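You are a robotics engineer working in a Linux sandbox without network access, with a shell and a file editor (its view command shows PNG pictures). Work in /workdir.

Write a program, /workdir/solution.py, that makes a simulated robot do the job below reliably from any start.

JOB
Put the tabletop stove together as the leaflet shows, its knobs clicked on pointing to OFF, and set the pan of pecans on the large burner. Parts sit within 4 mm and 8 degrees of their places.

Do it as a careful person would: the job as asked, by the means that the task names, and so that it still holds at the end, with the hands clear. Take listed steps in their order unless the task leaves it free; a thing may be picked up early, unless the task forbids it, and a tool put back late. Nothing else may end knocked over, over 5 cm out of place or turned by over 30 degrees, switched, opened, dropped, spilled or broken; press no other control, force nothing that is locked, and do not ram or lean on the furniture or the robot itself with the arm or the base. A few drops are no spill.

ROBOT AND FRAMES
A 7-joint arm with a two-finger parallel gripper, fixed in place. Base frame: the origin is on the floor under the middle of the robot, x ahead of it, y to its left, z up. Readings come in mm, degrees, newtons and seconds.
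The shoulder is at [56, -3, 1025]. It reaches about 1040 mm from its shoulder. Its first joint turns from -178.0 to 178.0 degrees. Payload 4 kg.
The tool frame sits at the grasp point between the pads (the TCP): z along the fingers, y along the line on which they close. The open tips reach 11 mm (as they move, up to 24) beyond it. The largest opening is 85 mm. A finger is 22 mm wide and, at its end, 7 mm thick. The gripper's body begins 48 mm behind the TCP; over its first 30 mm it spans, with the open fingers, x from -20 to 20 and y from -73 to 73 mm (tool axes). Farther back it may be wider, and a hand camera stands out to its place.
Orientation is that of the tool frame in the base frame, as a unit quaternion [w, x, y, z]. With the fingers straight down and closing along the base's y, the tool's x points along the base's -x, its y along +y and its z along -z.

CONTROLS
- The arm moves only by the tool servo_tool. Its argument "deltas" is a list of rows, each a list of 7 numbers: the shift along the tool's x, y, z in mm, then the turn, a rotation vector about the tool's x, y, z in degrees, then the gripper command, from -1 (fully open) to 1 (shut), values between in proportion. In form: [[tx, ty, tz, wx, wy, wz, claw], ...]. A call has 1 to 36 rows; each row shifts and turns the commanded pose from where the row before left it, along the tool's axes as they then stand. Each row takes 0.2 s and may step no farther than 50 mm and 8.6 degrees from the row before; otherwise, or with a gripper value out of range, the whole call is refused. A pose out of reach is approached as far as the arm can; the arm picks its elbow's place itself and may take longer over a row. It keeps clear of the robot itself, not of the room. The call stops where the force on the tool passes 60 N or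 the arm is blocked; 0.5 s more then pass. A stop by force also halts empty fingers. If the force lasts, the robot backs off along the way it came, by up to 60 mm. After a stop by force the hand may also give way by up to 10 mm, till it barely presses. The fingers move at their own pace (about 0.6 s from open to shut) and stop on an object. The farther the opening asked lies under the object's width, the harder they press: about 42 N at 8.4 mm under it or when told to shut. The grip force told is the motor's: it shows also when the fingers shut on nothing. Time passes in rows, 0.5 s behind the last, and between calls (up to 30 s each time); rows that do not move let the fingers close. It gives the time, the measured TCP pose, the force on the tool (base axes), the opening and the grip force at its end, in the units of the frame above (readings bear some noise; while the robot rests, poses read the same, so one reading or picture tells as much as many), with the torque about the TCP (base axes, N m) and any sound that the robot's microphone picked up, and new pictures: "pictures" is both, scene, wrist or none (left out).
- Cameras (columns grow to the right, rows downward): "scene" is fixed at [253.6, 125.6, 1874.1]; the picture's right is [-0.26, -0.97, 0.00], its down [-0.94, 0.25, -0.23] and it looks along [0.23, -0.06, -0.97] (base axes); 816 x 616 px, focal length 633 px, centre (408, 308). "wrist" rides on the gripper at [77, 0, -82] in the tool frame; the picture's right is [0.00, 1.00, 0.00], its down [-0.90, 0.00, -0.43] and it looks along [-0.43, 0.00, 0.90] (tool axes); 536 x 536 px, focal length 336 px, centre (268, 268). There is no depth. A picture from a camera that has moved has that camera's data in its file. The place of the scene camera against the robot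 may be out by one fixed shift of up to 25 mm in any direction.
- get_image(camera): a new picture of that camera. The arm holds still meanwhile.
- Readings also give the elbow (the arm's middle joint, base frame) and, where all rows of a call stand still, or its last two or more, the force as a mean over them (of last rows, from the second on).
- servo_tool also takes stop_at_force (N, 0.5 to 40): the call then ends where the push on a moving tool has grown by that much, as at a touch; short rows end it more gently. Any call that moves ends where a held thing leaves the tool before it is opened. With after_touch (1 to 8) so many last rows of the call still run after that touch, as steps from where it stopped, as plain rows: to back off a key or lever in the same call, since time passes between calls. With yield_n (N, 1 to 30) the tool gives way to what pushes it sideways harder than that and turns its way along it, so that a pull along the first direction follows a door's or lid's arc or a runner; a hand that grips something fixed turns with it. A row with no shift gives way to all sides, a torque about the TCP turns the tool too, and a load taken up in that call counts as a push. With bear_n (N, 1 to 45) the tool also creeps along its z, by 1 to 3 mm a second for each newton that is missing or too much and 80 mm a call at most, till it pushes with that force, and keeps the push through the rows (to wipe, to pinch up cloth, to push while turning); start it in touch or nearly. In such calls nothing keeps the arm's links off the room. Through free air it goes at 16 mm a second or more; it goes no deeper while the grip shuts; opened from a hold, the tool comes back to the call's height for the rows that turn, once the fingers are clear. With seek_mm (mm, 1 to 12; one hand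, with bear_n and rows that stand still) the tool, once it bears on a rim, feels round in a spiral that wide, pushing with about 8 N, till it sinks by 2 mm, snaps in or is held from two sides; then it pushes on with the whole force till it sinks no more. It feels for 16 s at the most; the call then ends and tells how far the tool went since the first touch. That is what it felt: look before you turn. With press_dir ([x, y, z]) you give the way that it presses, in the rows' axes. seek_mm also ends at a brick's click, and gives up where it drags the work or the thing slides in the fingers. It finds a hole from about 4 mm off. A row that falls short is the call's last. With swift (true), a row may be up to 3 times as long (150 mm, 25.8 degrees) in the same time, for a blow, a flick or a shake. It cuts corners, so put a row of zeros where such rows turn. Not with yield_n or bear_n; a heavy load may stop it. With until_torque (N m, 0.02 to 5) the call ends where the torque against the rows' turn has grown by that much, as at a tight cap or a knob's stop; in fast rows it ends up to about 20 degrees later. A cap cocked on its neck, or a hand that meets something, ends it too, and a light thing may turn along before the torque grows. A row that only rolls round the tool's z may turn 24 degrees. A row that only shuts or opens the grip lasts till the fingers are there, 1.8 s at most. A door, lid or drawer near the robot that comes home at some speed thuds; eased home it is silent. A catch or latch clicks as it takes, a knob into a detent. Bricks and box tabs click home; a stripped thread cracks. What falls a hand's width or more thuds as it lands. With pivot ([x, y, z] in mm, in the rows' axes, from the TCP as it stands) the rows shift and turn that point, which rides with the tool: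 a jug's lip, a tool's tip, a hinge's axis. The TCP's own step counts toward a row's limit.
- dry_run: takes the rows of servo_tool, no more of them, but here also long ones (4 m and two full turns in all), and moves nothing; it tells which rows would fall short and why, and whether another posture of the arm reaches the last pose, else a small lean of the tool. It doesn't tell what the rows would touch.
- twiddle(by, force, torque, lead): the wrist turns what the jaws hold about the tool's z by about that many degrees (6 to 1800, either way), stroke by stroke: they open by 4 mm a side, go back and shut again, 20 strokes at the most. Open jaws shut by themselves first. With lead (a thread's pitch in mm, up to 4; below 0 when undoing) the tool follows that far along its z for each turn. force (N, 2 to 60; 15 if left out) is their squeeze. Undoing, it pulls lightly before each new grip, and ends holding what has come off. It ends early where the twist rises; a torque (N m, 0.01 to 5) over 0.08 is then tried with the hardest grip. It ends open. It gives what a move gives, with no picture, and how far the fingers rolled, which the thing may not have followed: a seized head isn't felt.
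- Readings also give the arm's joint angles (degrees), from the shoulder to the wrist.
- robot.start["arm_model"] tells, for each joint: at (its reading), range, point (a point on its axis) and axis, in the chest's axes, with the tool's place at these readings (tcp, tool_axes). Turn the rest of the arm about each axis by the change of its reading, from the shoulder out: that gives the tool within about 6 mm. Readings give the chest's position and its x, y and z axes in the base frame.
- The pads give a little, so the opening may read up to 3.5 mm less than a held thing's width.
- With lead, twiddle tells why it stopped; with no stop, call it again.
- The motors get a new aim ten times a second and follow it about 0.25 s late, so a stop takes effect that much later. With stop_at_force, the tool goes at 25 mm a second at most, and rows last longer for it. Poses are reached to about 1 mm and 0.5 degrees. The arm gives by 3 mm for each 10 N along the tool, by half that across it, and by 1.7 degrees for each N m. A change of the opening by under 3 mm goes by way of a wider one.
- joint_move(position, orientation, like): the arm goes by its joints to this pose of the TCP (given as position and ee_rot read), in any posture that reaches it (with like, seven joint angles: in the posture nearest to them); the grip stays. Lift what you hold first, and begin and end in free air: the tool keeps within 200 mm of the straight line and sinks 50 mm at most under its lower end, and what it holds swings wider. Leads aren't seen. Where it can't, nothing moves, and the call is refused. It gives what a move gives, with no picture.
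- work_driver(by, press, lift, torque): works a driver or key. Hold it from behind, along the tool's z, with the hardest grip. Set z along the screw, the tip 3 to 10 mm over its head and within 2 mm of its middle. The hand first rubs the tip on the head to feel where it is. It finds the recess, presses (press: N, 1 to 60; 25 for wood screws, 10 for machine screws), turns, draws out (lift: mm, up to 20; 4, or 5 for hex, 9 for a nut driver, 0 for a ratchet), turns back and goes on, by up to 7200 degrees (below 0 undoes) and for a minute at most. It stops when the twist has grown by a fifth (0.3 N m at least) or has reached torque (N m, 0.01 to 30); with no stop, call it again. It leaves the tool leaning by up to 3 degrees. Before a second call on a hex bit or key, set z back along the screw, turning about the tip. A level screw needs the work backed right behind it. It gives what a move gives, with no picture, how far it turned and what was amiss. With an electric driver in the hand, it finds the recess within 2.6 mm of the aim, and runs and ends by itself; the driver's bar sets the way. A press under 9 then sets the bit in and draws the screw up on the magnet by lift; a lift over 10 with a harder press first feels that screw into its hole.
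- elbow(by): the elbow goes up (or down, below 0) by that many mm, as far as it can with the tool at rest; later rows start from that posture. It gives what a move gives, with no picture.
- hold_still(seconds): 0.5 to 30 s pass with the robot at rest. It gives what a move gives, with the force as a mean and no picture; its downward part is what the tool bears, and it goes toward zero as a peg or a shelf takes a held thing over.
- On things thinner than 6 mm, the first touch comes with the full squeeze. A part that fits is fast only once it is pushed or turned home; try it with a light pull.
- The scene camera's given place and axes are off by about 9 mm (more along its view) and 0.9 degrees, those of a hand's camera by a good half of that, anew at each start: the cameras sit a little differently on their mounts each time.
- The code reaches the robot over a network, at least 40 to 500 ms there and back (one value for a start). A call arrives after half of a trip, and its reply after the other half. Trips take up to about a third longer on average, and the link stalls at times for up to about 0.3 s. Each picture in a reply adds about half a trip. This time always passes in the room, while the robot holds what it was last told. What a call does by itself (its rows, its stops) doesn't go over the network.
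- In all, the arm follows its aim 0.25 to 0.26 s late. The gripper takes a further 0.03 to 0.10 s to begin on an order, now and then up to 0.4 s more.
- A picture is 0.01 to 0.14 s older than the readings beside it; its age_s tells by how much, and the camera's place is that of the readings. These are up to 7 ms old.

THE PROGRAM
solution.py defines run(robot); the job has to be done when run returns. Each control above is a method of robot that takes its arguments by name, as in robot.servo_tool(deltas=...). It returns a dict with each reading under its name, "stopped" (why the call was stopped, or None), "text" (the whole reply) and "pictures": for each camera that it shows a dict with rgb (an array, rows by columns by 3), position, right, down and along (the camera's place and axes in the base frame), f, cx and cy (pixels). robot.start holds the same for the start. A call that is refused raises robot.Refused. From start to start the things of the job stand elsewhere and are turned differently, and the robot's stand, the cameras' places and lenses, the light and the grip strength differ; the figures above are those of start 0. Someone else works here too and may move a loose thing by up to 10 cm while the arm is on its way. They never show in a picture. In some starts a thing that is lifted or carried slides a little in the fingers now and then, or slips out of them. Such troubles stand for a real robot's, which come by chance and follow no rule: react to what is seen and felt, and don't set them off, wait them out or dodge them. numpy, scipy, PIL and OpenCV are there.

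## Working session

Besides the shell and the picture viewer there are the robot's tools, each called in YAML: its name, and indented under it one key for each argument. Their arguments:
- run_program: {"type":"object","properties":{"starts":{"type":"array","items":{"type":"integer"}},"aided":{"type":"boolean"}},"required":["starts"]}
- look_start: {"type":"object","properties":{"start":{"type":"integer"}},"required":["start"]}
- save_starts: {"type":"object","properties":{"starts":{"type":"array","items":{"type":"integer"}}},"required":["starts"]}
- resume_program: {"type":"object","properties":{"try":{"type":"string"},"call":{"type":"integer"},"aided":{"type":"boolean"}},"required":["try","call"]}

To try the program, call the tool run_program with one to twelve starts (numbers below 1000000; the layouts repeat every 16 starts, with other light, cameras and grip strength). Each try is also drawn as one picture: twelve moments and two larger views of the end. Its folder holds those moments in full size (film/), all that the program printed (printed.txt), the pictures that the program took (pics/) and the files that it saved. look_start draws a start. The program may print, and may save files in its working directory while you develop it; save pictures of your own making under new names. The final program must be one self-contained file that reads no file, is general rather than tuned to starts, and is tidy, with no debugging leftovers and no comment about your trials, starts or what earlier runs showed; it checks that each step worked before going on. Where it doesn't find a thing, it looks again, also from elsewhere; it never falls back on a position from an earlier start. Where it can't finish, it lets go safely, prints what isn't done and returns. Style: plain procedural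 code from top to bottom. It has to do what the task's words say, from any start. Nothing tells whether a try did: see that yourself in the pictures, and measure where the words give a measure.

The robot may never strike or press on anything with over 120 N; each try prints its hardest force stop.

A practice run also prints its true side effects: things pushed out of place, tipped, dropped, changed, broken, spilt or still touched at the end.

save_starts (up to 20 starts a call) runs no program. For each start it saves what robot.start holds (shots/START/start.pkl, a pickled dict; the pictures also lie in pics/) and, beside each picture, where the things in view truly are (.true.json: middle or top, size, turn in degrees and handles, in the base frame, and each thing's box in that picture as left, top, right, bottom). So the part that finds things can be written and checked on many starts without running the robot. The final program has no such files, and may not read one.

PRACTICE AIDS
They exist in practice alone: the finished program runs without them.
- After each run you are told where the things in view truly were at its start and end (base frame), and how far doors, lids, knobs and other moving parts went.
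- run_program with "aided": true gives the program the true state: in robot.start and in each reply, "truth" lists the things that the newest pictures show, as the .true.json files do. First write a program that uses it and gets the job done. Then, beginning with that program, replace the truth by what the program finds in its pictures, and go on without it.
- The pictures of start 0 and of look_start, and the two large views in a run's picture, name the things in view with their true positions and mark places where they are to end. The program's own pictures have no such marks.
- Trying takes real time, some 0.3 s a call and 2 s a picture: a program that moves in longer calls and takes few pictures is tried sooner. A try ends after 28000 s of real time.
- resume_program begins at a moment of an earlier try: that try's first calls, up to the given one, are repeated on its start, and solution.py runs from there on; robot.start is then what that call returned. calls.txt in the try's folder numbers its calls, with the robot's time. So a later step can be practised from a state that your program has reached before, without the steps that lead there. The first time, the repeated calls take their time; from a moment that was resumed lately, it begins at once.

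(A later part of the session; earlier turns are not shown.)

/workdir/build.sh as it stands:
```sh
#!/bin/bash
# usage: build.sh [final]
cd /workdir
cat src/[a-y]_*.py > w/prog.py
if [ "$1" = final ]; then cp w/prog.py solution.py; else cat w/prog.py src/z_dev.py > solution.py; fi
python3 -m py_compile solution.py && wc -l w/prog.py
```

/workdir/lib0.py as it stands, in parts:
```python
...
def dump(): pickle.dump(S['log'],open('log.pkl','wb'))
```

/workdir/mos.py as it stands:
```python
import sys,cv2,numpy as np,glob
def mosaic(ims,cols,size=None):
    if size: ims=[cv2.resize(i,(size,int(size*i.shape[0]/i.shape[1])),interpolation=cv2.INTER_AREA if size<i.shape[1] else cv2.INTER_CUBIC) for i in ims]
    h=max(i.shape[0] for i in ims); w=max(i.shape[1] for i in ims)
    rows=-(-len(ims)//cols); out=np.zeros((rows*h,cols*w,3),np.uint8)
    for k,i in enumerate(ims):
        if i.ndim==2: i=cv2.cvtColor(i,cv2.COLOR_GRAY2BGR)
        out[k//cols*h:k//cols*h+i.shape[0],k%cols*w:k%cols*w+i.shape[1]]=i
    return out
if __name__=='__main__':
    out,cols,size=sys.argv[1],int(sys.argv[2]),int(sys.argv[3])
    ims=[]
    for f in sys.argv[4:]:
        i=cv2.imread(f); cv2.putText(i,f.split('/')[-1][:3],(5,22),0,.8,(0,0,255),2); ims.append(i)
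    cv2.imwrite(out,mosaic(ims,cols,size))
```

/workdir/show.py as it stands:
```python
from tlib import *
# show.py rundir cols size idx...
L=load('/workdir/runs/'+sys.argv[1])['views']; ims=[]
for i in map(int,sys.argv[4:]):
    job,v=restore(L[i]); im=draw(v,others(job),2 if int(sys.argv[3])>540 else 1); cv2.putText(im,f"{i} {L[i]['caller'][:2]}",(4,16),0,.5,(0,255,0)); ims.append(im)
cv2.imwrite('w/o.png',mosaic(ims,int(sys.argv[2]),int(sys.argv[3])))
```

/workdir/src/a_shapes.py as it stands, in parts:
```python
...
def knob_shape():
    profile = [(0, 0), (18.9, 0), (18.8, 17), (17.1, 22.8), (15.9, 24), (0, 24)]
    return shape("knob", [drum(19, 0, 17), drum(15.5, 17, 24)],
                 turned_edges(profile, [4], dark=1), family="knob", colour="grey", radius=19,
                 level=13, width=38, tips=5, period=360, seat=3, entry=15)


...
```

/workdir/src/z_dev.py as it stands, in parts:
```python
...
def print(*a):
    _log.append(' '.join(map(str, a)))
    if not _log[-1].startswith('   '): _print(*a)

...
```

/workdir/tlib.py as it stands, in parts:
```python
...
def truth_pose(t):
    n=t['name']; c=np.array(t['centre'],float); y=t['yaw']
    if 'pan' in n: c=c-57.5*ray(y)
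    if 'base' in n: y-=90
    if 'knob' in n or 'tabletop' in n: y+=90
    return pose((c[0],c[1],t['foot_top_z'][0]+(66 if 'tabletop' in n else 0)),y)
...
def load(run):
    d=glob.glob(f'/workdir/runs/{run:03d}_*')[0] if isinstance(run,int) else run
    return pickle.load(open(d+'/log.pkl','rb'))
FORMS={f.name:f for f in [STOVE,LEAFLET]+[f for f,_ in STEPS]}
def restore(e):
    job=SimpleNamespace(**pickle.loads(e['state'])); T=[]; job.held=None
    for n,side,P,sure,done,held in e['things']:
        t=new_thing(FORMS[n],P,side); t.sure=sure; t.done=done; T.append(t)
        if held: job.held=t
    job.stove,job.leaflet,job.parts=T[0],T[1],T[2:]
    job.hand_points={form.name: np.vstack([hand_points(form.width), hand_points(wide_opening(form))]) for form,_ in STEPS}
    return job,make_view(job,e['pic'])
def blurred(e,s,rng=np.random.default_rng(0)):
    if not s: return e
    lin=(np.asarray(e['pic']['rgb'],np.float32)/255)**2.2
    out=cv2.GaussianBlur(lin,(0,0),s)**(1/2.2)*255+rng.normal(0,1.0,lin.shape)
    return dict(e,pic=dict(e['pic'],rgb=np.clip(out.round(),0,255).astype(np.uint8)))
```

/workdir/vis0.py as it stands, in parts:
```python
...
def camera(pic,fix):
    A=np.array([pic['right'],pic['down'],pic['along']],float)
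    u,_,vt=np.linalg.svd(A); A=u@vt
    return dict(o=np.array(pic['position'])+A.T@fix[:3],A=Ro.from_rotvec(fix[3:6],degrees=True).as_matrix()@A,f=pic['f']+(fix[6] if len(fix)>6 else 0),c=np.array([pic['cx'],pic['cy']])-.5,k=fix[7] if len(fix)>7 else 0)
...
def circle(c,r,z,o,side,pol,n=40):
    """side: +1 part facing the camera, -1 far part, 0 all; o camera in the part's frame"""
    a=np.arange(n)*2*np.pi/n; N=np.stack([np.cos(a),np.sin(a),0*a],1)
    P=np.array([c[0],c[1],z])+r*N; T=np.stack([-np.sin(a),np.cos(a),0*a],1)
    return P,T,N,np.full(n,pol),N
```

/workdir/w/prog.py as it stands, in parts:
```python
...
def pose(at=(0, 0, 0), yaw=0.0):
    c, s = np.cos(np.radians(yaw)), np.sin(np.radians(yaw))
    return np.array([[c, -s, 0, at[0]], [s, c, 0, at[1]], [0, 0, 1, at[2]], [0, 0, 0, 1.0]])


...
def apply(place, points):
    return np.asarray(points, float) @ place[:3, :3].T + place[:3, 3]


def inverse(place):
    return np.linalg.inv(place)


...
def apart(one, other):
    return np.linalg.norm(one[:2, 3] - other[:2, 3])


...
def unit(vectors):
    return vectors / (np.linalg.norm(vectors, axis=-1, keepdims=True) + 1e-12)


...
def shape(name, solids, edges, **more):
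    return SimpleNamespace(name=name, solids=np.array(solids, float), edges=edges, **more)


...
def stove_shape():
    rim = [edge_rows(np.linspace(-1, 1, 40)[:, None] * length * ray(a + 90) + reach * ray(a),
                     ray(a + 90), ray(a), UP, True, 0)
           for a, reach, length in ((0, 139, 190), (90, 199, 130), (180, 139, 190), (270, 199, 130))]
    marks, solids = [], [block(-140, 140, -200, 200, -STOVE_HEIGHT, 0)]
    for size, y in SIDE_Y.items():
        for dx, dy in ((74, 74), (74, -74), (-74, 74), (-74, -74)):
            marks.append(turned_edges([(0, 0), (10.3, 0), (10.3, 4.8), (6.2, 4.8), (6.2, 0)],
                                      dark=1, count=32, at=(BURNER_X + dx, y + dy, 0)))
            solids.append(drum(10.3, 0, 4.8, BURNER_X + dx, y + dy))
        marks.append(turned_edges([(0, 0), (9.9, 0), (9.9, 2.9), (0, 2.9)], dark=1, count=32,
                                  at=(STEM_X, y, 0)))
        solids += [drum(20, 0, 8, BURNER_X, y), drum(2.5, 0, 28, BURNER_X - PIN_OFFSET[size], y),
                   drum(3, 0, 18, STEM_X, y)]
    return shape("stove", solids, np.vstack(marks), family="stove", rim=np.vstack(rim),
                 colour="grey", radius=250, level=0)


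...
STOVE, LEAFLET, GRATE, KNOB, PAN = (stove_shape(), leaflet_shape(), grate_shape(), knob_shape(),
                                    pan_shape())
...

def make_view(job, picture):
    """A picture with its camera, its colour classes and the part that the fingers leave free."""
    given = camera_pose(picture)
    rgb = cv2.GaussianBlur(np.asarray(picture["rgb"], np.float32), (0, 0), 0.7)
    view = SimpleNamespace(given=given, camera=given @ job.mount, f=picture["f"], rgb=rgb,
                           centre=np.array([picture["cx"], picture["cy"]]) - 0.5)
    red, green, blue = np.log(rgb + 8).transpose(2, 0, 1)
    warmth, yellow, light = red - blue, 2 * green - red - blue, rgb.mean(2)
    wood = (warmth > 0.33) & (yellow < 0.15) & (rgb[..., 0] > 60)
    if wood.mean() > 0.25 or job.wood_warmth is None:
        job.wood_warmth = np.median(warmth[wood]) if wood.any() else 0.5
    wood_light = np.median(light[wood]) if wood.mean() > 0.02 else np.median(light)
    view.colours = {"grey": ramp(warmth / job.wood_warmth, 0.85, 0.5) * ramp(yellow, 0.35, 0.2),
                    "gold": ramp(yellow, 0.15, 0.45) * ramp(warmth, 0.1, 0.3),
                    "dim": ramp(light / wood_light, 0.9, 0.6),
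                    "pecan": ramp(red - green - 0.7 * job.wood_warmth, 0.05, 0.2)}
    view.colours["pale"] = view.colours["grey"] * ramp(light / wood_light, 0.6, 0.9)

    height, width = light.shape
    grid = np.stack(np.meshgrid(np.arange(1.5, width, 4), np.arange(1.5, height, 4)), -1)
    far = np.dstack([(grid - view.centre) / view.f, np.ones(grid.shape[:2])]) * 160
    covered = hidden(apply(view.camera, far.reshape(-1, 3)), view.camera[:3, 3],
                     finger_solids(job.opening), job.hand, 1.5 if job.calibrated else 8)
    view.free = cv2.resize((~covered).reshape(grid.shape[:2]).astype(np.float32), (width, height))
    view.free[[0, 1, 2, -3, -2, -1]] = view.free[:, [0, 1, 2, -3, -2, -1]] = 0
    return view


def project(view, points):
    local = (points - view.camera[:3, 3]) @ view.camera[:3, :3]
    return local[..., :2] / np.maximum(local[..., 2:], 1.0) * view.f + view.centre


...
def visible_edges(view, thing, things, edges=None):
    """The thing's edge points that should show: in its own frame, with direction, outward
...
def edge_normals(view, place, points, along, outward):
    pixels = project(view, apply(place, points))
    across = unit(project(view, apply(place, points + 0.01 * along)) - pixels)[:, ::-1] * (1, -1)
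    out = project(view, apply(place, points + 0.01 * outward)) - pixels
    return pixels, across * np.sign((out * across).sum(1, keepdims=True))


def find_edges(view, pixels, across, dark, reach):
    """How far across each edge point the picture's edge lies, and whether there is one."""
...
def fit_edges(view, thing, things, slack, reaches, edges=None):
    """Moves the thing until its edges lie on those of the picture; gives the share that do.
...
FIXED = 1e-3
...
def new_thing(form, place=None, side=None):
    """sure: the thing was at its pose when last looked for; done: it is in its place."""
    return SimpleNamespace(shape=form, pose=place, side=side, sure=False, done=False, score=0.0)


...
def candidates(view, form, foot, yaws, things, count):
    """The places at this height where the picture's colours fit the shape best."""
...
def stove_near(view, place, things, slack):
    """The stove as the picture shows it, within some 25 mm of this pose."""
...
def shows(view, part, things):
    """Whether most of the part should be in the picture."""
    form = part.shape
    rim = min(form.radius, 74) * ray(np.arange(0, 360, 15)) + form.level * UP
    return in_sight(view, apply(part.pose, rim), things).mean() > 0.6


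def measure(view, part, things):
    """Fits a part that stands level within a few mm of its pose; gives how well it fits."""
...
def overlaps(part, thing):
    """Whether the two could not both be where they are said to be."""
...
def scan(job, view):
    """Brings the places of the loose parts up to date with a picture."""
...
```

```bash
cd /workdir && python3 - <<'E'
import re
p='src/b_see.py'; s=open(p).read()
s=s.replace('''def make_view(job, picture):''','''def smooth(image, sigma):
    return cv2.GaussianBlur(image, (0, 0), sigma)


def sharpened(rgb):
    """Undoes the blur of the lens, judged by how much smoothing flattens the steepest edges."""
    fine, coarse = (np.hypot(*np.gradient(smooth(rgb.mean(2), sigma))) for sigma in (0.7, 2.0))
    crest = (fine > np.percentile(fine, 98)) & (fine > 0.85 * cv2.dilate(fine, np.ones((3, 3))))
    ratio = max(np.median(fine[crest] / coarse[crest]), 1.3) ** 2
    blur = np.sqrt(max((4.4 - 0.9 * ratio) / (ratio - 1), 0.01))
    light = guess = ((rgb + 1) / 256) ** 2.2
    for _ in range(RL):
        guess = guess * smooth(light / smooth(guess, blur), blur)
    return 256 * np.minimum(guess, 1) ** (1 / 2.2) - 1
RL=8


def make_view(job, picture):''')
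s=s.replace('''cv2.GaussianBlur(np.asarray(picture["rgb"], np.float32), (0, 0), 0.7)''','''smooth(sharpened(np.asarray(picture["rgb"], np.float32)), 0.7)''')
open(p,'w').write(s)
E
./build.sh; cat > t_b3.py <<'E'
from tlib import *
import prog
for d,s in [('010_start1',0),('010_start1',0.7),('010_start1',1.0),('010_start5',1.0),('010_start8',0),('011_start10',0),('011_start14',0)]:
    L=load('runs/'+d)['views']; out=[]
    for n in (0,4,8,16):
        prog.RL=n
        for i in (1,3):
            e=blurred(L[i],s); job,v=restore(e); out+= [stove_near(v,job.stove.pose,[],(10,10,10,1,1,1)).score]
    print(d,s,np.array(out))
ims=[]
for n in (0,8,16):
    prog.RL=n; job,v=restore(L[1]); ims.append(cv2.resize(v.rgb[100:330,0:300,::-1].clip(0,255).astype(np.uint8),None,fx=2,fy=2,interpolation=cv2.INTER_CUBIC))
cv2.imwrite('w/o.png',np.hstack(ims))
E
python3 t_b3.py
```

```text
1226 w/prog.py
010_start1 0 [0.86 0.68 0.86 0.68 0.86 0.68 0.86 0.68]
010_start1 0.7 [0.76 0.55 0.75 0.59 0.75 0.59 0.76 0.58]
010_start1 1.0 [0.56 0.33 0.7  0.49 0.77 0.53 0.79 0.6 ]
010_start5 1.0 [0.53 0.42 0.66 0.58 0.71 0.6  0.74 0.63]
010_start8 0 [0.75 0.6  0.75 0.62 0.76 0.63 0.75 0.62]
011_start10 0 [0.58 0.51 0.75 0.55 0.78 0.59 0.78 0.64]
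011_start14 0 [0.59 0.38 0.71 0.54 0.73 0.57 0.78 0.61]
```

View /workdir/w/o.png

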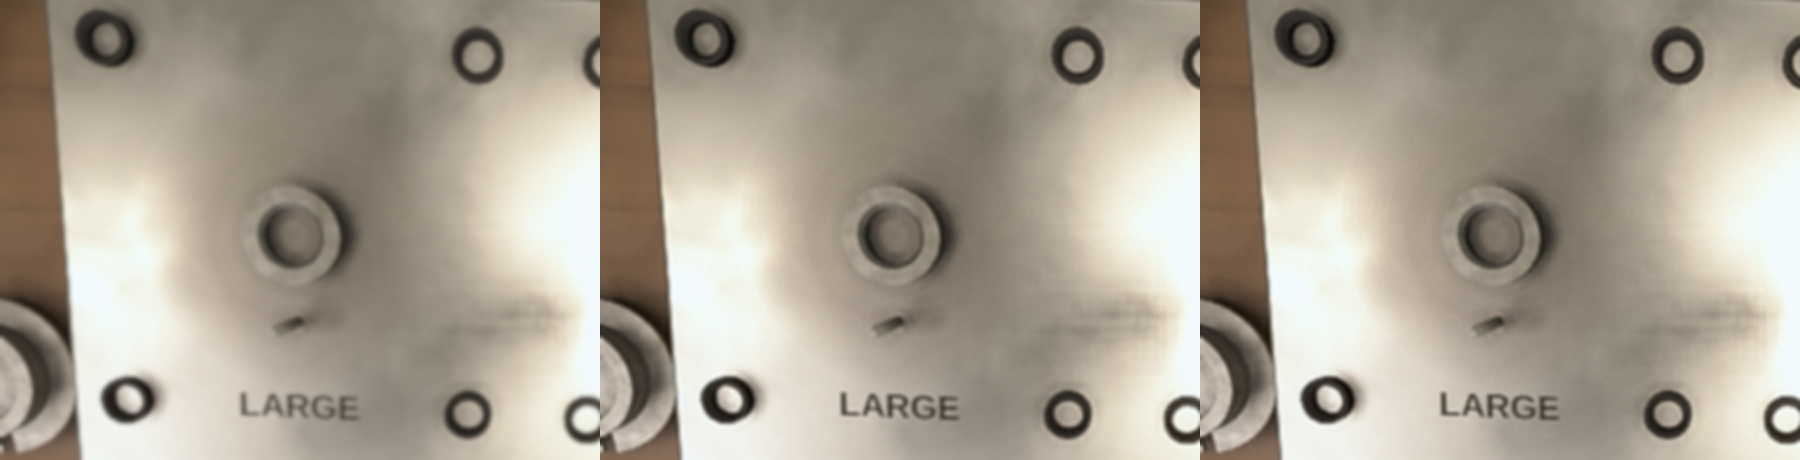

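```bash
cd /workdir && python3 - <<'E'
p='src/b_see.py'; s=open(p).read()
s=s.replace("(4.4 - 0.9 * ratio)","(4.2 - 0.7 * ratio)").replace("range(RL)","range(14)").replace("RL=8\n","")
open(p,'w').write(s)
p='src/a_shapes.py'; s=open(p).read()
s=s.replace("[(0, 0), (10.3, 0), (10.3, 4.8), (6.2, 4.8), (6.2, 0)]","[(0, 0), (10.3, 0), (10.3, 4.8), (0, 4.8)]")
open(p,'w').write(s)
E
./build.sh; cat > t_b3.py <<'E'
from tlib import *
import prog
def est(rgb):
    fine, coarse = (np.hypot(*np.gradient(smooth(rgb.mean(2), sigma))) for sigma in (0.7, 2.0))
    crest = (fine > np.percentile(fine, 98)) & (fine > 0.85 * cv2.dilate(fine, np.ones((3, 3))))
    ratio = max(np.median(fine[crest] / coarse[crest]), 1.3) ** 2
    return np.sqrt(max((4.2 - 0.7 * ratio) / (ratio - 1), 0.01))
for d,s in [('010_start1',0),('010_start1',0.5),('010_start1',0.7),('010_start1',1.0),('010_start5',0),('010_start5',1.0),('010_start8',0),('011_start10',0),('011_start14',0)]:
    L=load('runs/'+d)['views']; out=[]
    for i in (1,2,3,4):
        e=blurred(L[i],s); job,v=restore(e); out+= [stove_near(v,job.stove.pose,[],(10,10,10,1,1,1)).score]
    print(d,s,np.array(out),np.array([est(blurred(e,s)['pic']['rgb'].astype(np.float32)) for e in L[::4]]))
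E
python3 t_b3.py
cat > bench.py <<'E'
from tlib import *
from multiprocessing import Pool
cv2.setNumThreads(1)
def one(a):
    d,s=a; L=load(d)['views']; R=[]
    for i,e in enumerate(L):
        if not e['truth'] or not any(c in e['caller'] for c in('survey','locate','pick')) or 'calibrate' in e['caller'] or 'find_stove' in e['caller']: continue
        job,v=restore(blurred(e,s)); T=[]
        for t in e['truth']:
            n=[k for k in FORMS if t['name'].endswith(k)][0]
            if n in('stove','leaflet') or t['foot_top_z'][0]>750: continue
            P=truth_pose(t); P[2,3]=job.table; x=new_thing(FORMS[n],P); x.tilt=t['tilt']; T.append(x)
        fixed=[job.stove]+[p for p in job.parts if p.done]
        kind='survey' if 'survey' in e['caller'] else 'pick' if 'pick' in e['caller'] else 'locate'
        for form in {p.shape.name:p.shape for p in job.parts if not p.done}.values():
            yaws = np.arange(0, 90, 6.0) if form is GRATE else [0]
            hit=set()
            for c in candidates(v,form,job.table,yaws,[job.stove],8):
                if any(overlaps(c,t) for t in fixed): continue
                cs=c.score
                near=min(T,key=lambda t:apart(t.pose,c.pose),default=None)
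                true=near is not None and near.shape is form and apart(near.pose,c.pose)<12
                sc=measure(v,c,fixed+[t for t in T if t is not near or apart(t.pose,c.pose)>40])
                if true: hit.add(id(near))
                if true and not shows(v,near,fixed+[t for t in T if t is not near]): continue
                R.append((d[5:],i,kind,form.name,true,sc,apart(near.pose,c.pose) if near else 999,near and near.shape.name,cs))
            for t in T:
                if t.shape is form and id(t) not in hit and shows(v,t,fixed+[o for o in T if o is not t]):
                    R.append((d[5:],i,kind,form.name,True,-1,0,'missed',0))
    return R
if __name__=='__main__':
    s=float(sys.argv[1]); D=sorted(glob.glob('runs/01[01]_*'))
    if len(sys.argv)>2: D=[d for d in D if d.split('start')[1] in sys.argv[2:]]
    R=sum(Pool(2).map(one,[(d,0 if d[-2:] in('10','14','t8','t7') else s) for d in D],1),[]); pickle.dump(R,open('w/bench.pkl','wb'))
    for n in dict.fromkeys(r[3] for r in R):
        tp=np.array([r[5] for r in R if r[3]==n and r[4]]); fp=sorted([r for r in R if r[3]==n and not r[4]],key=lambda r:-r[5])
        er=np.array([r[6] for r in R if r[3]==n and r[4] and r[5]>.45])
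        print(f'{n:18s} n{len(tp)} missed {(tp<0).sum()} tp',np.percentile(tp[tp>=0],[0,2,5,10,50]),'err',np.percentile(er,[50,100]),'fp',[(round(r[5],2),r[7] if r[6]<30 else '-') for r in fp[:4]])
E
time python3 bench.py 0
```

```text
1225 w/prog.py
010_start1 0 [0.97 0.95 0.94 0.98] [0.1  0.1  0.1  0.1  0.1  0.1  0.1  0.1  0.1  0.1  0.1  0.26 0.1  0.1  0.1  0.1 ]
010_start1 0.5 [0.95 0.95 0.92 0.93] [0.37 0.2  0.31 0.41 0.16 0.1  0.29 0.37 0.5  0.35 0.44 0.51 0.44 0.41 0.37 0.39]
010_start1 0.7 [0.96 0.89 0.92 0.93] [0.63 0.58 0.62 0.68 0.55 0.55 0.6  0.65 0.75 0.63 0.66 0.71 0.68 0.69 0.68 0.68]
010_start1 1.0 [0.89 0.91 0.88 0.89] [0.96 0.98 0.99 1.06 0.93 0.94 0.98 1.02 1.1  0.98 1.02 1.08 1.02 1.05 1.06 1.04]
010_start5 0 [0.97 0.95 0.94 0.95] [0.14 0.1  0.22 0.21 0.32 0.32 0.29 0.32 0.3  0.1  0.1  0.17 0.31 0.1  0.13 0.39]
010_start5 1.0 [0.86 0.77 0.94 0.91] [1.   1.05 1.09 1.09 1.15 1.16 1.15 1.14 1.13 0.99 1.05 1.09 1.15 1.02 1.08 1.16]
010_start8 0 [0.96 0.94 0.94 0.96] [0.56 0.57 0.57 0.57 0.51 0.58 0.52 0.75 0.52 0.68 0.61 0.6  0.61 0.66 0.61]
011_start10 0 [0.86 0.85 0.92 0.91] [0.75 0.79 0.86 0.92 0.89 0.91 0.94 0.9  0.93 0.9  0.86 0.88 0.82 0.82 0.89 0.91]
011_start14 0 [0.91 0.89 0.92 0.94] [0.87 0.9  0.96 0.88]multiprocessing.pool.RemoteTraceback: 
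"""
Traceback (most recent call last):
  File "/workdir/bench.py", line 10, in one
    n=[k for k in FORMS if t['name'].endswith(k)][0]
      ~~~~~~~~~~~~~~~~~~~~~~~~~~~~~~~~~~~~~~~~~~~^^^
IndexError: list index out of range
"""

The above exception was the direct cause of the following exception:

Traceback (most recent call last):
  File "/workdir/bench.py", line 34, in <module>
    R=sum(Pool(2).map(one,[(d,0 if d[-2:] in('10','14','t8','t7') else s) for d in D],1),[]); pickle.dump(R,open('w/bench.pkl','wb'))
          ~~~~~~~~~~~^^^^^^^^^^^^^^^^^^^^^^^^^^^^^^^^^^^^^^^^^^^^^^^^^^^^^^^^^^^^^^^^^^^
IndexError: list index out of range

real	8m40.684s
user	15m41.646s
sys	0m17.433s
```

```bash
cd /workdir && python3 - <<'E'
from tlib import *
import collections
c=collections.Counter()
for d in sorted(glob.glob('runs/01[01]_*')):
    for i,e in enumerate(load(d)['views']):
        for t in e['truth']:
            c[t['name']]+=1
            if not any(t['name'].endswith(k) for k in FORMS) and c[t['name']]<4: print(d,i,t)
print(c)
import cProfile,pstats
L=load('runs/011_start12')['views']; job,v=restore(L[6])
pr=cProfile.Profile(); pr.enable(); job,v=restore(L[6]); scan(job,v); pr.disable(); pstats.Stats(pr).sort_stats('cumtime').print_stats(14)
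E
```

```text
runs/010_start2 25 {'name': 'vanilla pecan jar', 'centre': [535.0, -835.0, 761.0], 'size': [48.0, 48.0, 43.0], 'yaw': -90.0, 'tilt': 0, 'foot_top_z': [740.0, 783.0]}
runs/010_start8 28 {'name': 'vanilla pecan jar', 'centre': [535.0, -785.0, 761.0], 'size': [48.0, 48.0, 43.0], 'yaw': -90.0, 'tilt': 0, 'foot_top_z': [740.0, 783.0]}
runs/010_start8 29 {'name': 'vanilla pecan jar', 'centre': [535.0, -785.0, 761.0], 'size': [48.0, 48.0, 43.0], 'yaw': -90.0, 'tilt': 0, 'foot_top_z': [740.0, 783.0]}
Counter({'burner grate': 1710, 'stove knob': 1710, 'tabletop stove': 855, 'large burner base': 855, 'large flame ring': 855, 'large burner cap': 855, 'small flame ring': 855, 'small burner cap': 855, 'pecan pan': 855, 'small burner base': 816, 'stove leaflet': 290, 'vanilla pecan jar': 5})
         294312 function calls in 5.226 seconds

   Ordered by: cumulative time
   List reduced from 290 to 14 due to restriction <14>

   ncalls  tottime  percall  cumtime  percall filename:lineno(function)
        1    0.001    0.001    4.826    4.826 /workdir/w/prog.py:630(scan)
        9    0.090    0.010    3.033    0.337 /workdir/w/prog.py:551(candidates)
     1104    0.575    0.001    2.220    0.002 /workdir/w/prog.py:277(hidden)
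      169    0.026    0.000    2.031    0.012 /workdir/w/prog.py:361(in_sight)
       46    0.026    0.001    1.816    0.039 /workdir/w/prog.py:544(pattern_mean)
      138    0.001    0.000    1.788    0.013 /workdir/w/prog.py:546(<genexpr>)
       92    1.787    0.019    1.787    0.019 {filter2D}
       39    0.010    0.000    1.777    0.046 /workdir/w/prog.py:608(measure)
     6669    0.512    0.000    1.531    0.000 /workdir/w/prog.py:256(side_gap)
      154    0.053    0.000    1.297    0.008 /workdir/w/prog.py:374(visible_edges)
       40    0.034    0.001    1.171    0.029 /workdir/w/prog.py:415(fit_edges)
    19231    1.066    0.000    1.066    0.000 {method 'reduce' of 'numpy.ufunc' objects}
        9    0.004    0.000    0.795    0.088 /workdir/w/prog.py:512(plan_view)
     6748    0.008    0.000    0.630    0.000 {method 'max' of 'numpy.ndarray' objects}
```

```bash
cd /workdir && sed -i "s/            n=\[k for k in FORMS if t\['name'\].endswith(k)\]\[0\]/            n=([k for k in FORMS if t['name'].endswith(k)]+['stove'])[0]/" bench.py && cp w/prog.py w/prog_b.py && (OMP_NUM_THREADS=1 OPENBLAS_NUM_THREADS=1 python3 bench.py 0 > w/bench0.txt 2>&1 &) ; python3 show.py 010_start8 2 536 28 29; ls runs/011_start13/film; python3 -c "
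from PIL import Image; print(Image.open('runs/011_start13/film.png').size)"
```

```text
00_0s.png
01_27s.png
02_56s.png
03_96s.png
04_126s.png
05_160s.png
06_192s.png
07_240s.png
08_304s.png
09_379s.png
10_446s.png
11_546s.png
(1280, 1000)
```

View /workdir/runs/011_start13/film.png

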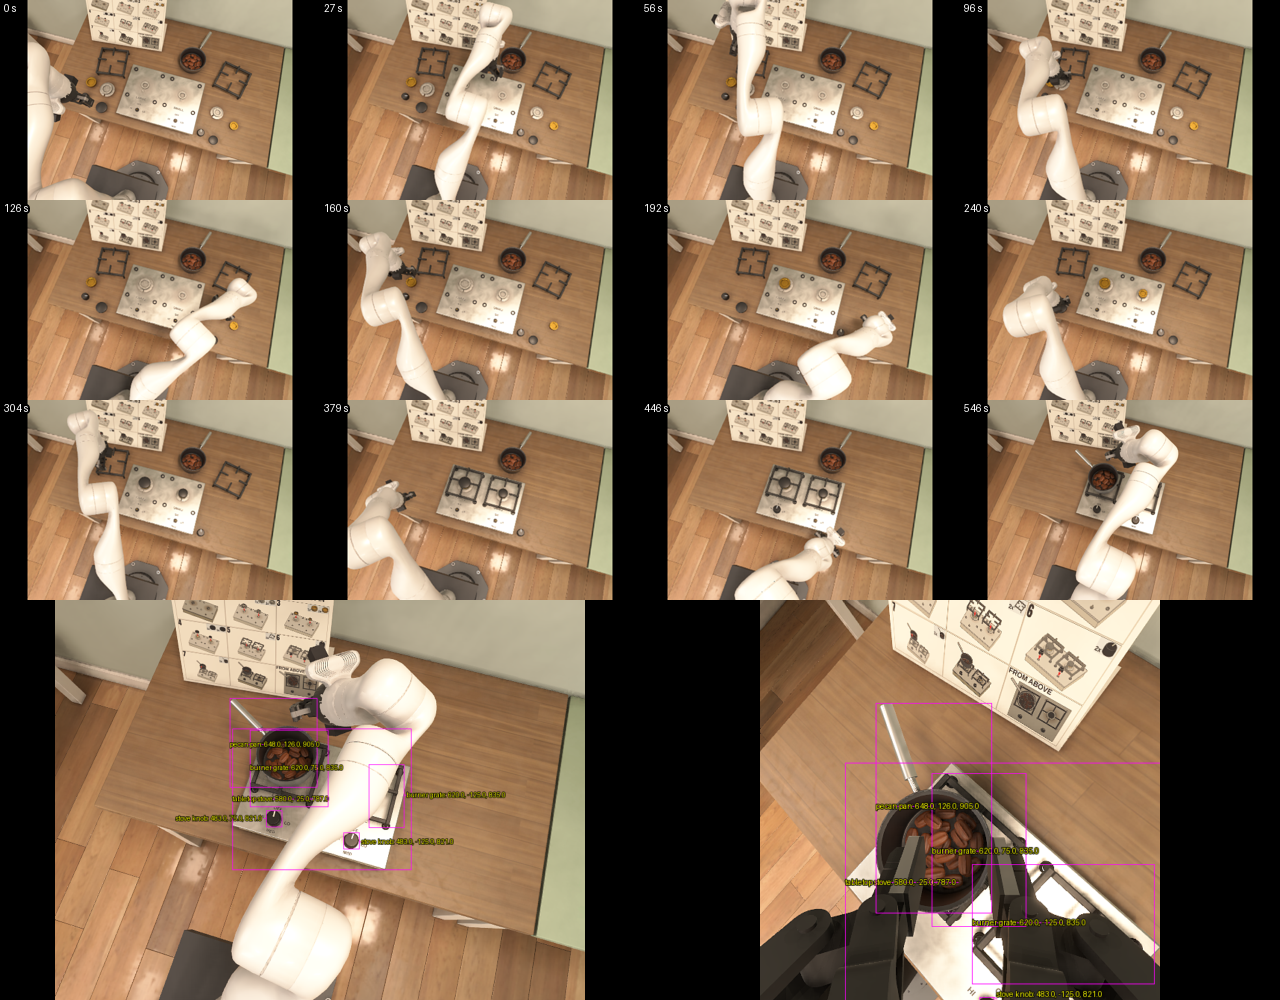

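```bash
cd /workdir && while pgrep -f bench.py >/dev/null; do sleep 5; done; cat w/bench0.txt
```

```text
large burner base  n50 missed 0 tp [0.79 0.8  0.81 0.85 0.9 ] err [0.97 1.81] fp [(np.float64(0.43), 'small burner base'), (np.float64(0.42), 'small burner base'), (np.float64(0.42), '-'), (np.float64(0.42), 'small burner base')]
small burner base  n51 missed 0 tp [0.73 0.77 0.8  0.82 0.88] err [1.   2.19] fp [(np.float64(0.5), 'large burner base'), (np.float64(0.48), '-'), (np.float64(0.46), 'large burner base'), (np.float64(0.45), 'large burner base')]
large flame ring   n63 missed 1 tp [0.27 0.66 0.73 0.74 0.84] err [0.83 2.21] fp [(np.float64(0.46), 'small flame ring'), (np.float64(0.45), 'small flame ring'), (np.float64(0.44), 'small flame ring'), (np.float64(0.42), 'small flame ring')]
small flame ring   n66 missed 8 tp [0.65 0.68 0.73 0.75 0.84] err [0.95 2.37] fp [(np.float64(0.74), 'large flame ring'), (np.float64(0.56), 'large flame ring'), (np.float64(0.54), 'large flame ring'), (np.float64(0.54), 'large flame ring')]
large burner cap   n97 missed 0 tp [0.61 0.68 0.71 0.73 0.85] err [0.86 1.69] fp [(np.float64(0.58), 'large flame ring'), (np.float64(0.56), 'knob'), (np.float64(0.56), 'small burner base'), (np.float64(0.56), '-')]
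small burner cap   n84 missed 0 tp [0.51 0.58 0.69 0.72 0.87] err [1.19 2.23] fp [(np.float64(0.6), '-'), (np.float64(0.57), '-'), (np.float64(0.57), 'small flame ring'), (np.float64(0.55), 'knob')]
grate              n109 missed 0 tp [0.3  0.75 0.78 0.82 0.89] err [1.16 3.14] fp [(np.float64(0.51), 'grate'), (np.float64(0.44), 'grate'), (np.float64(0.44), 'grate'), (np.float64(0.39), 'grate')]
knob               n216 missed 1 tp [0.11 0.33 0.44 0.48 0.81] err [0.95 3.07] fp [(np.float64(0.52), '-'), (np.float64(0.5), '-'), (np.float64(0.5), 'small burner cap'), (np.float64(0.47), '-')]
pan                n61 missed 6 tp [0.19 0.19 0.24 0.52 0.65] err [0.99 2.72] fp [(np.float64(0.23), 'pan'), (np.float64(0.2), '-'), (np.float64(0.19), '-'), (np.float64(0.19), 'pan')]
```

```bash
cd /workdir && cat > t_bad.py <<'E'
from tlib import *
R=pickle.load(open('w/bench.pkl','rb')); name=sys.argv[1]; N=int(sys.argv[2]); ims=[]
bad=sorted([r for r in R if r[3]==name and r[4]],key=lambda r:r[5])[:N]
cache={}
for r in sorted(bad):
    if r[0] not in cache: cache={r[0]:load('runs/'+r[0])['views']}
    e=cache[r[0]][r[1]]; job,v=restore(e); best=None
    for t in e['truth']:
        if t['name'].endswith(name) and t['foot_top_z'][0]<750:
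            x=new_thing(FORMS[name],truth_pose(t)); x.pose[2,3]=job.table
            if not shows(v,x,[job.stove]): continue
            x.score=measure(v,x,[job.stove])
            if best is None or x.score<best.score: best=x
    x=best; c=project(v,apply(x.pose,[0,0,x.shape.level])); h=int(1.5*x.shape.radius*v.f/np.linalg.norm(v.camera[:3,3]-x.pose[:3,3]))+3; S=300/(2*h)
    M=np.array([[S,0,150-S*c[0]],[0,S,150-S*c[1]]]); im=cv2.warpAffine((255*(v.rgb.clip(0,255)/255)**.7).astype(np.uint8)[...,::-1],M,(300,300),flags=cv2.INTER_CUBIC)
    P,al,ou,da=visible_edges(v,x,[job.stove]); px,ac=edge_normals(v,x.pose,P,al,ou); o,f=find_edges(v,px,ac,da,1.5)
    for q,ok in zip(px,f&(abs(o)<.7)): cv2.circle(im,tuple(int(8*a) for a in M@[*q,1]),9,(0,255,0) if ok else (0,0,255),-1,cv2.LINE_AA,3)
    cv2.putText(im,f'{r[0][4:]} {r[1]} {r[5]:.2f} {x.score:.2f}',(3,14),0,.45,(255,255,0)); ims.append(im)
cv2.imwrite('w/o.png',mosaic(ims,6,300))
E
python3 t_bad.py knob 24
```

```text
(no output)
```

View /workdir/w/o.png

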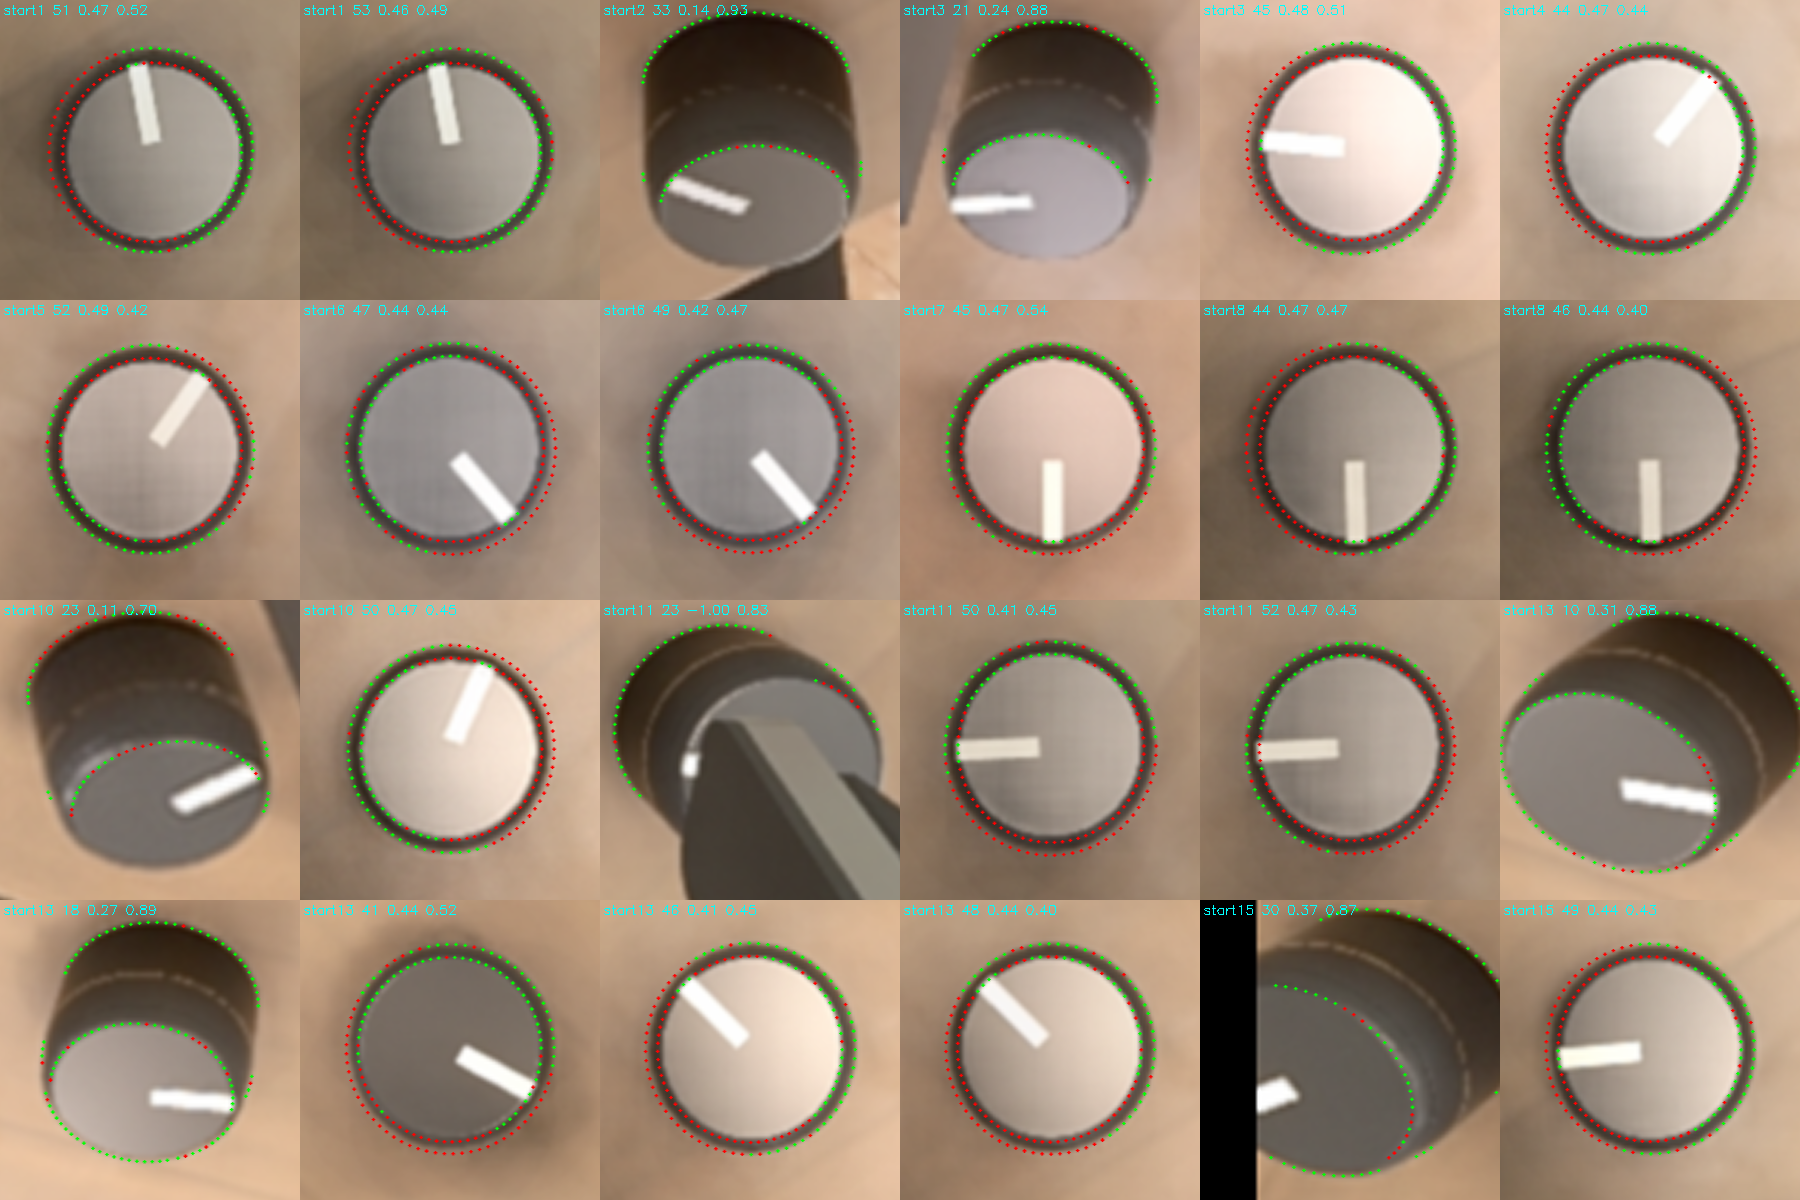

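```bash
cd /workdir && cat > mkset.py <<'E'
# collects (view, part, things) samples for model fitting
from tlib import *
S=[]
for d in sorted(glob.glob('runs/01[01]_*')):
    L=load(d)['views']
    for i,e in enumerate(L):
        if not e['truth'] or not any(c in e['caller'] for c in('survey','locate','pick')) or 'calibrate' in e['caller'] or 'find_stove' in e['caller']: continue
        job,v=restore(e); T=[]
        for t in e['truth']:
            n=([k for k in FORMS if t['name'].endswith(k)]+['stove'])[0]
            if n in('stove','leaflet') or t['foot_top_z'][0]>750: continue
            P=truth_pose(t); P[2,3]=job.table; T.append(new_thing(FORMS[n],P))
        fixed=[job.stove]+[p for p in job.parts if p.done]
        keep=[t for t in T if shows(v,t,fixed+[o for o in T if o is not t])]
        S.append(dict(run=d[5:],i=i,rgb=v.rgb.clip(0,255).round().astype(np.uint8),free=(v.free*255).astype(np.uint8),camera=v.camera,f=v.f,centre=v.centre,
                      things=[(t.shape.name,t.pose,any(t is k for k in keep)) for t in fixed+T],ww=job.wood_warmth))
pickle.dump(S,open('w/set.pkl','wb')); print(len(S))
E
time python3 mkset.py
cat > t_dim.py <<'E'
from tlib import *
import collections
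S=pickle.load(open('w/set.pkl','rb')); fam=sys.argv[1:]
acc=collections.defaultdict(list)
for s in S:
    T=[new_thing(FORMS[n],P) for n,P,k in s['things']]; v=None
    for t,(n,P,k) in zip(T,s['things']):
        if not k or t.shape.family not in fam: continue
        if v is None: v=SimpleNamespace(rgb=s['rgb'].astype(np.float32),free=s['free'].astype(np.float32)/255,camera=s['camera'],f=s['f'],centre=s['centre'])
        sight=v.camera[:3,3]-t.pose[:3,3]; dist=np.linalg.norm(sight); ang=np.degrees(np.arccos(sight[2]/dist))
        near=[o for o in T if o is not t and (apart(o.pose,t.pose)<200 or o.shape is STOVE)]
        fit_edges(v,t,near,[3,3,FIXED,FIXED,FIXED,2 if t.shape.family in('grate','pan') else FIXED],(4,4))
        P,al,ou,da=visible_edges(v,t,near)
        if len(P)<10: continue
        px,ac=edge_normals(v,t.pose,P,al,ou); o,f=find_edges(v,px,ac,da,2.5)
        sc=v.f/apply(inverse(v.camera)@t.pose,P)[:,2]
        r=np.hypot(P[:,0],P[:,1]).round(1); z=P[:,2].round(1)
        if t.shape is PAN: z[r>80]=-1; r[r>80]=99
        if t.shape is GRATE: r=r*0
        loc=apply(inverse(t.pose),v.camera[:3,3]); side=(unit(P[:,:2])@unit(loc[:2]))
        cls='top' if ang<10 else 'mid' if ang<30 else 'obl'
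        for key in set(zip(r,z)):
            for sn,sm in ((('all',side>-2),) if cls=='top' else (('near',side>.5),('side',abs(side)<=.5),('far',side<-.5))):
                m=(r==key[0])&(z==key[1])&sm
                if m.sum()>=4 and (f&m).any(): acc[(t.shape.name,*map(float,key),cls,sn)].append((np.median((o/sc)[m&f]),f[m].mean()))
last=None
for k in sorted(acc):
    a=np.array(acc[k])
    if len(a)<4: continue
    if k[:3]!=last: print('\n',k[:3],end=''); last=k[:3]
    print(f' |{k[3]} {k[4]} {np.median(a[:,0]):+.2f}±{np.std(a[:,0]):.1f}',end='')
E
time python3 t_dim.py knob pan
```

```text
425

 ('knob', 15.9, 24.0) |mid near -0.03±0.2 |mid side -0.20±0.5 |obl far -0.05±0.1 |obl near -0.10±0.2 |obl side -0.03±0.3 |top all -0.49±0.2
 ('knob', 17.1, 22.8) |mid far +0.03±0.1 |mid side +0.12±0.1 |obl far -0.05±0.2 |obl side +0.08±0.3
 ('knob', 18.8, 17.0) |mid far +0.11±0.1 |mid side -0.22±0.1 |obl side -0.29±0.1 |top all -0.28±0.1
 ('knob', 18.9, 0.0) |mid near +0.03±0.2 |mid side -0.02±0.2 |obl near -0.05±0.1 |obl side -0.07±0.1 |top all -0.27±0.1
 ('pan', 64.4, 0.0) |mid near +0.37±0.5
 ('pan', 64.9, 57.9) |mid far -0.04±0.2 |mid near -0.03±0.9 |mid side -0.02±0.1 |top all -0.09±0.1
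 ('pan', 69.4, 61.2) |mid far +0.62±0.4 |mid near -0.01±0.1
 ('pan', 70.2, 60.0) |mid far -0.19±0.5 |mid near -0.42±0.5 |mid side -0.03±0.4 |top all +0.07±0.2
 ('pan', 99.0, -1.0) |mid far -0.10±0.6 |mid near -0.10±0.3 |mid side -0.01±0.1 |top all -0.02±0.3
real	2m2.850s
user	1m44.421s
sys	0m17.753s

real	0m5.658s
user	0m5.157s
sys	0m0.517s
```

```bash
cd /workdir && sed -i 's/\[(0, 0), (18.9, 0), (18.8, 17), (17.1, 22.8), (15.9, 24), (0, 24)\]/[(0, 0), (18.75, 0), (18.55, 17), (17.1, 22.8), (15.55, 24), (0, 24)]/' src/a_shapes.py && ./build.sh && python3 t_dim.py knob base ring cap grate; echo; python3 t_bad.py pan 18
```

```text
1225 w/prog.py

 ('grate', 0.0, 31.0) |mid far -0.00±0.1 |mid near +0.08±0.2 |mid side +0.06±0.1 |obl near -0.00±0.0 |obl side -0.00±0.1 |top all +0.06±0.1
 ('grate', 0.0, 41.0) |mid far -0.11±0.1 |mid near +0.16±0.2 |mid side +0.02±0.1 |obl near +0.06±0.1 |obl side +0.06±0.1 |top all -0.02±0.1
 ('grate', 0.0, 49.5) |mid far -0.13±0.2 |mid near -0.06±0.2 |mid side -0.05±0.1 |obl near -0.02±0.1 |obl side -0.12±0.0 |top all +0.14±0.1
 ('grate', 0.0, 56.9) |mid far -0.07±0.3 |mid near -0.06±0.2 |mid side -0.06±0.1 |obl near -0.12±0.2 |obl side -0.24±0.2 |top all +0.15±0.1
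 ('knob', 15.6, 24.0) |mid near -0.03±0.2 |mid side +0.03±0.3 |obl far +0.25±0.1 |obl near -0.23±0.2 |obl side -0.00±0.2 |top all -0.18±0.2
 ('knob', 17.1, 22.8) |mid far +0.19±0.1 |mid side +0.25±0.2 |obl far +0.07±0.2 |obl side +0.17±0.2
 ('knob', 18.6, 17.0) |mid far +0.18±0.2 |mid side +0.00±0.1 |obl side -0.05±0.1 |top all -0.04±0.1
 ('knob', 18.7, 0.0) |obl near -0.05±0.1
 ('knob', 18.8, 0.0) |mid near +0.01±0.1 |mid side +0.03±0.2 |obl near -0.07±0.1 |obl side +0.00±0.1 |top all -0.17±0.1
 ('large burner base', 21.5, 26.0) |mid far +0.03±0.4 |mid near +0.01±0.1 |mid side +0.08±0.1 |top all +0.10±0.0
 ('large burner base', 29.0, 26.0) |mid far +0.04±0.1 |mid near -0.02±0.1 |mid side -0.03±0.1 |top all -0.03±0.0
 ('large burner base', 41.0, 11.0) |mid far +0.09±0.1 |mid near +0.03±0.1 |mid side +0.03±0.1 |top all +0.01±0.0
 ('large burner cap', 30.0, 6.4) |mid near -0.02±0.1 |mid side +0.08±0.2 |obl near -0.02±0.1 |obl side -0.02±0.1
 ('large burner cap', 30.0, 13.4) |mid far -0.14±0.2 |mid near -0.54±0.1 |mid side +0.06±0.1 |obl far -0.42±0.1 |obl near -0.23±0.1 |obl side -0.05±0.1 |top all +0.06±0.0
 ('large flame ring', 21.5, 18.0) |mid far -0.07±0.4 |mid near -0.01±0.2 |mid side +0.07±0.1 |obl far -0.16±0.1 |obl near -0.10±0.1 |obl side +0.13±0.0 |top all +0.09±0.0
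 ('large flame ring', 28.8, 5.5) |mid near -0.09±1.3 |mid side -0.89±0.3 |obl near -0.13±0.1 |obl side -0.04±0.6
 ('large flame ring', 29.0, 17.8) |mid far +0.18±0.1 |mid near +0.04±0.0 |mid side +0.07±0.1 |obl far +0.22±0.1 |obl near +0.02±0.0 |obl side +0.05±0.1 |top all +0.02±0.0
 ('small burner base', 14.5, 26.0) |mid far -0.02±0.6 |mid near -0.05±0.3 |mid side +0.05±0.2 |top all +0.14±0.1
 ('small burner base', 22.0, 26.0) |mid far +0.05±0.1 |mid near -0.03±0.1 |mid side -0.05±0.1 |top all -0.01±0.0
 ('small burner base', 34.0, 11.0) |mid far +0.08±0.1 |mid near +0.04±0.1 |mid side +0.02±0.1 |top all +0.00±0.0
 ('small burner cap', 23.0, 6.4) |mid near -0.00±0.1 |mid side -0.11±0.1 |obl near -0.07±0.2 |obl side -0.03±0.1
 ('small burner cap', 23.0, 13.4) |mid far -0.08±0.1 |mid near -0.47±0.2 |mid side +0.03±0.1 |obl far -0.40±0.1 |obl near -0.22±0.2 |obl side -0.02±0.1 |top all +0.01±0.1
 ('small flame ring', 14.5, 18.0) |mid far -0.04±0.5 |mid near -0.04±0.2 |mid side +0.06±0.1 |obl far -0.08±0.1 |obl near -0.03±0.1 |obl side +0.08±0.0 |top all +0.20±0.1
 ('small flame ring', 21.8, 5.5) |mid near -0.14±1.1 |mid side -0.85±0.6 |obl near -0.10±0.0 |obl side -0.03±0.1
 ('small flame ring', 22.0, 17.8) |mid far +0.10±0.1 |mid near +0.05±0.1 |mid side +0.05±0.1 |obl far +0.07±0.1 |obl near -0.02±0.0 |obl side -0.01±0.0 |top all +0.08±0.0
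```

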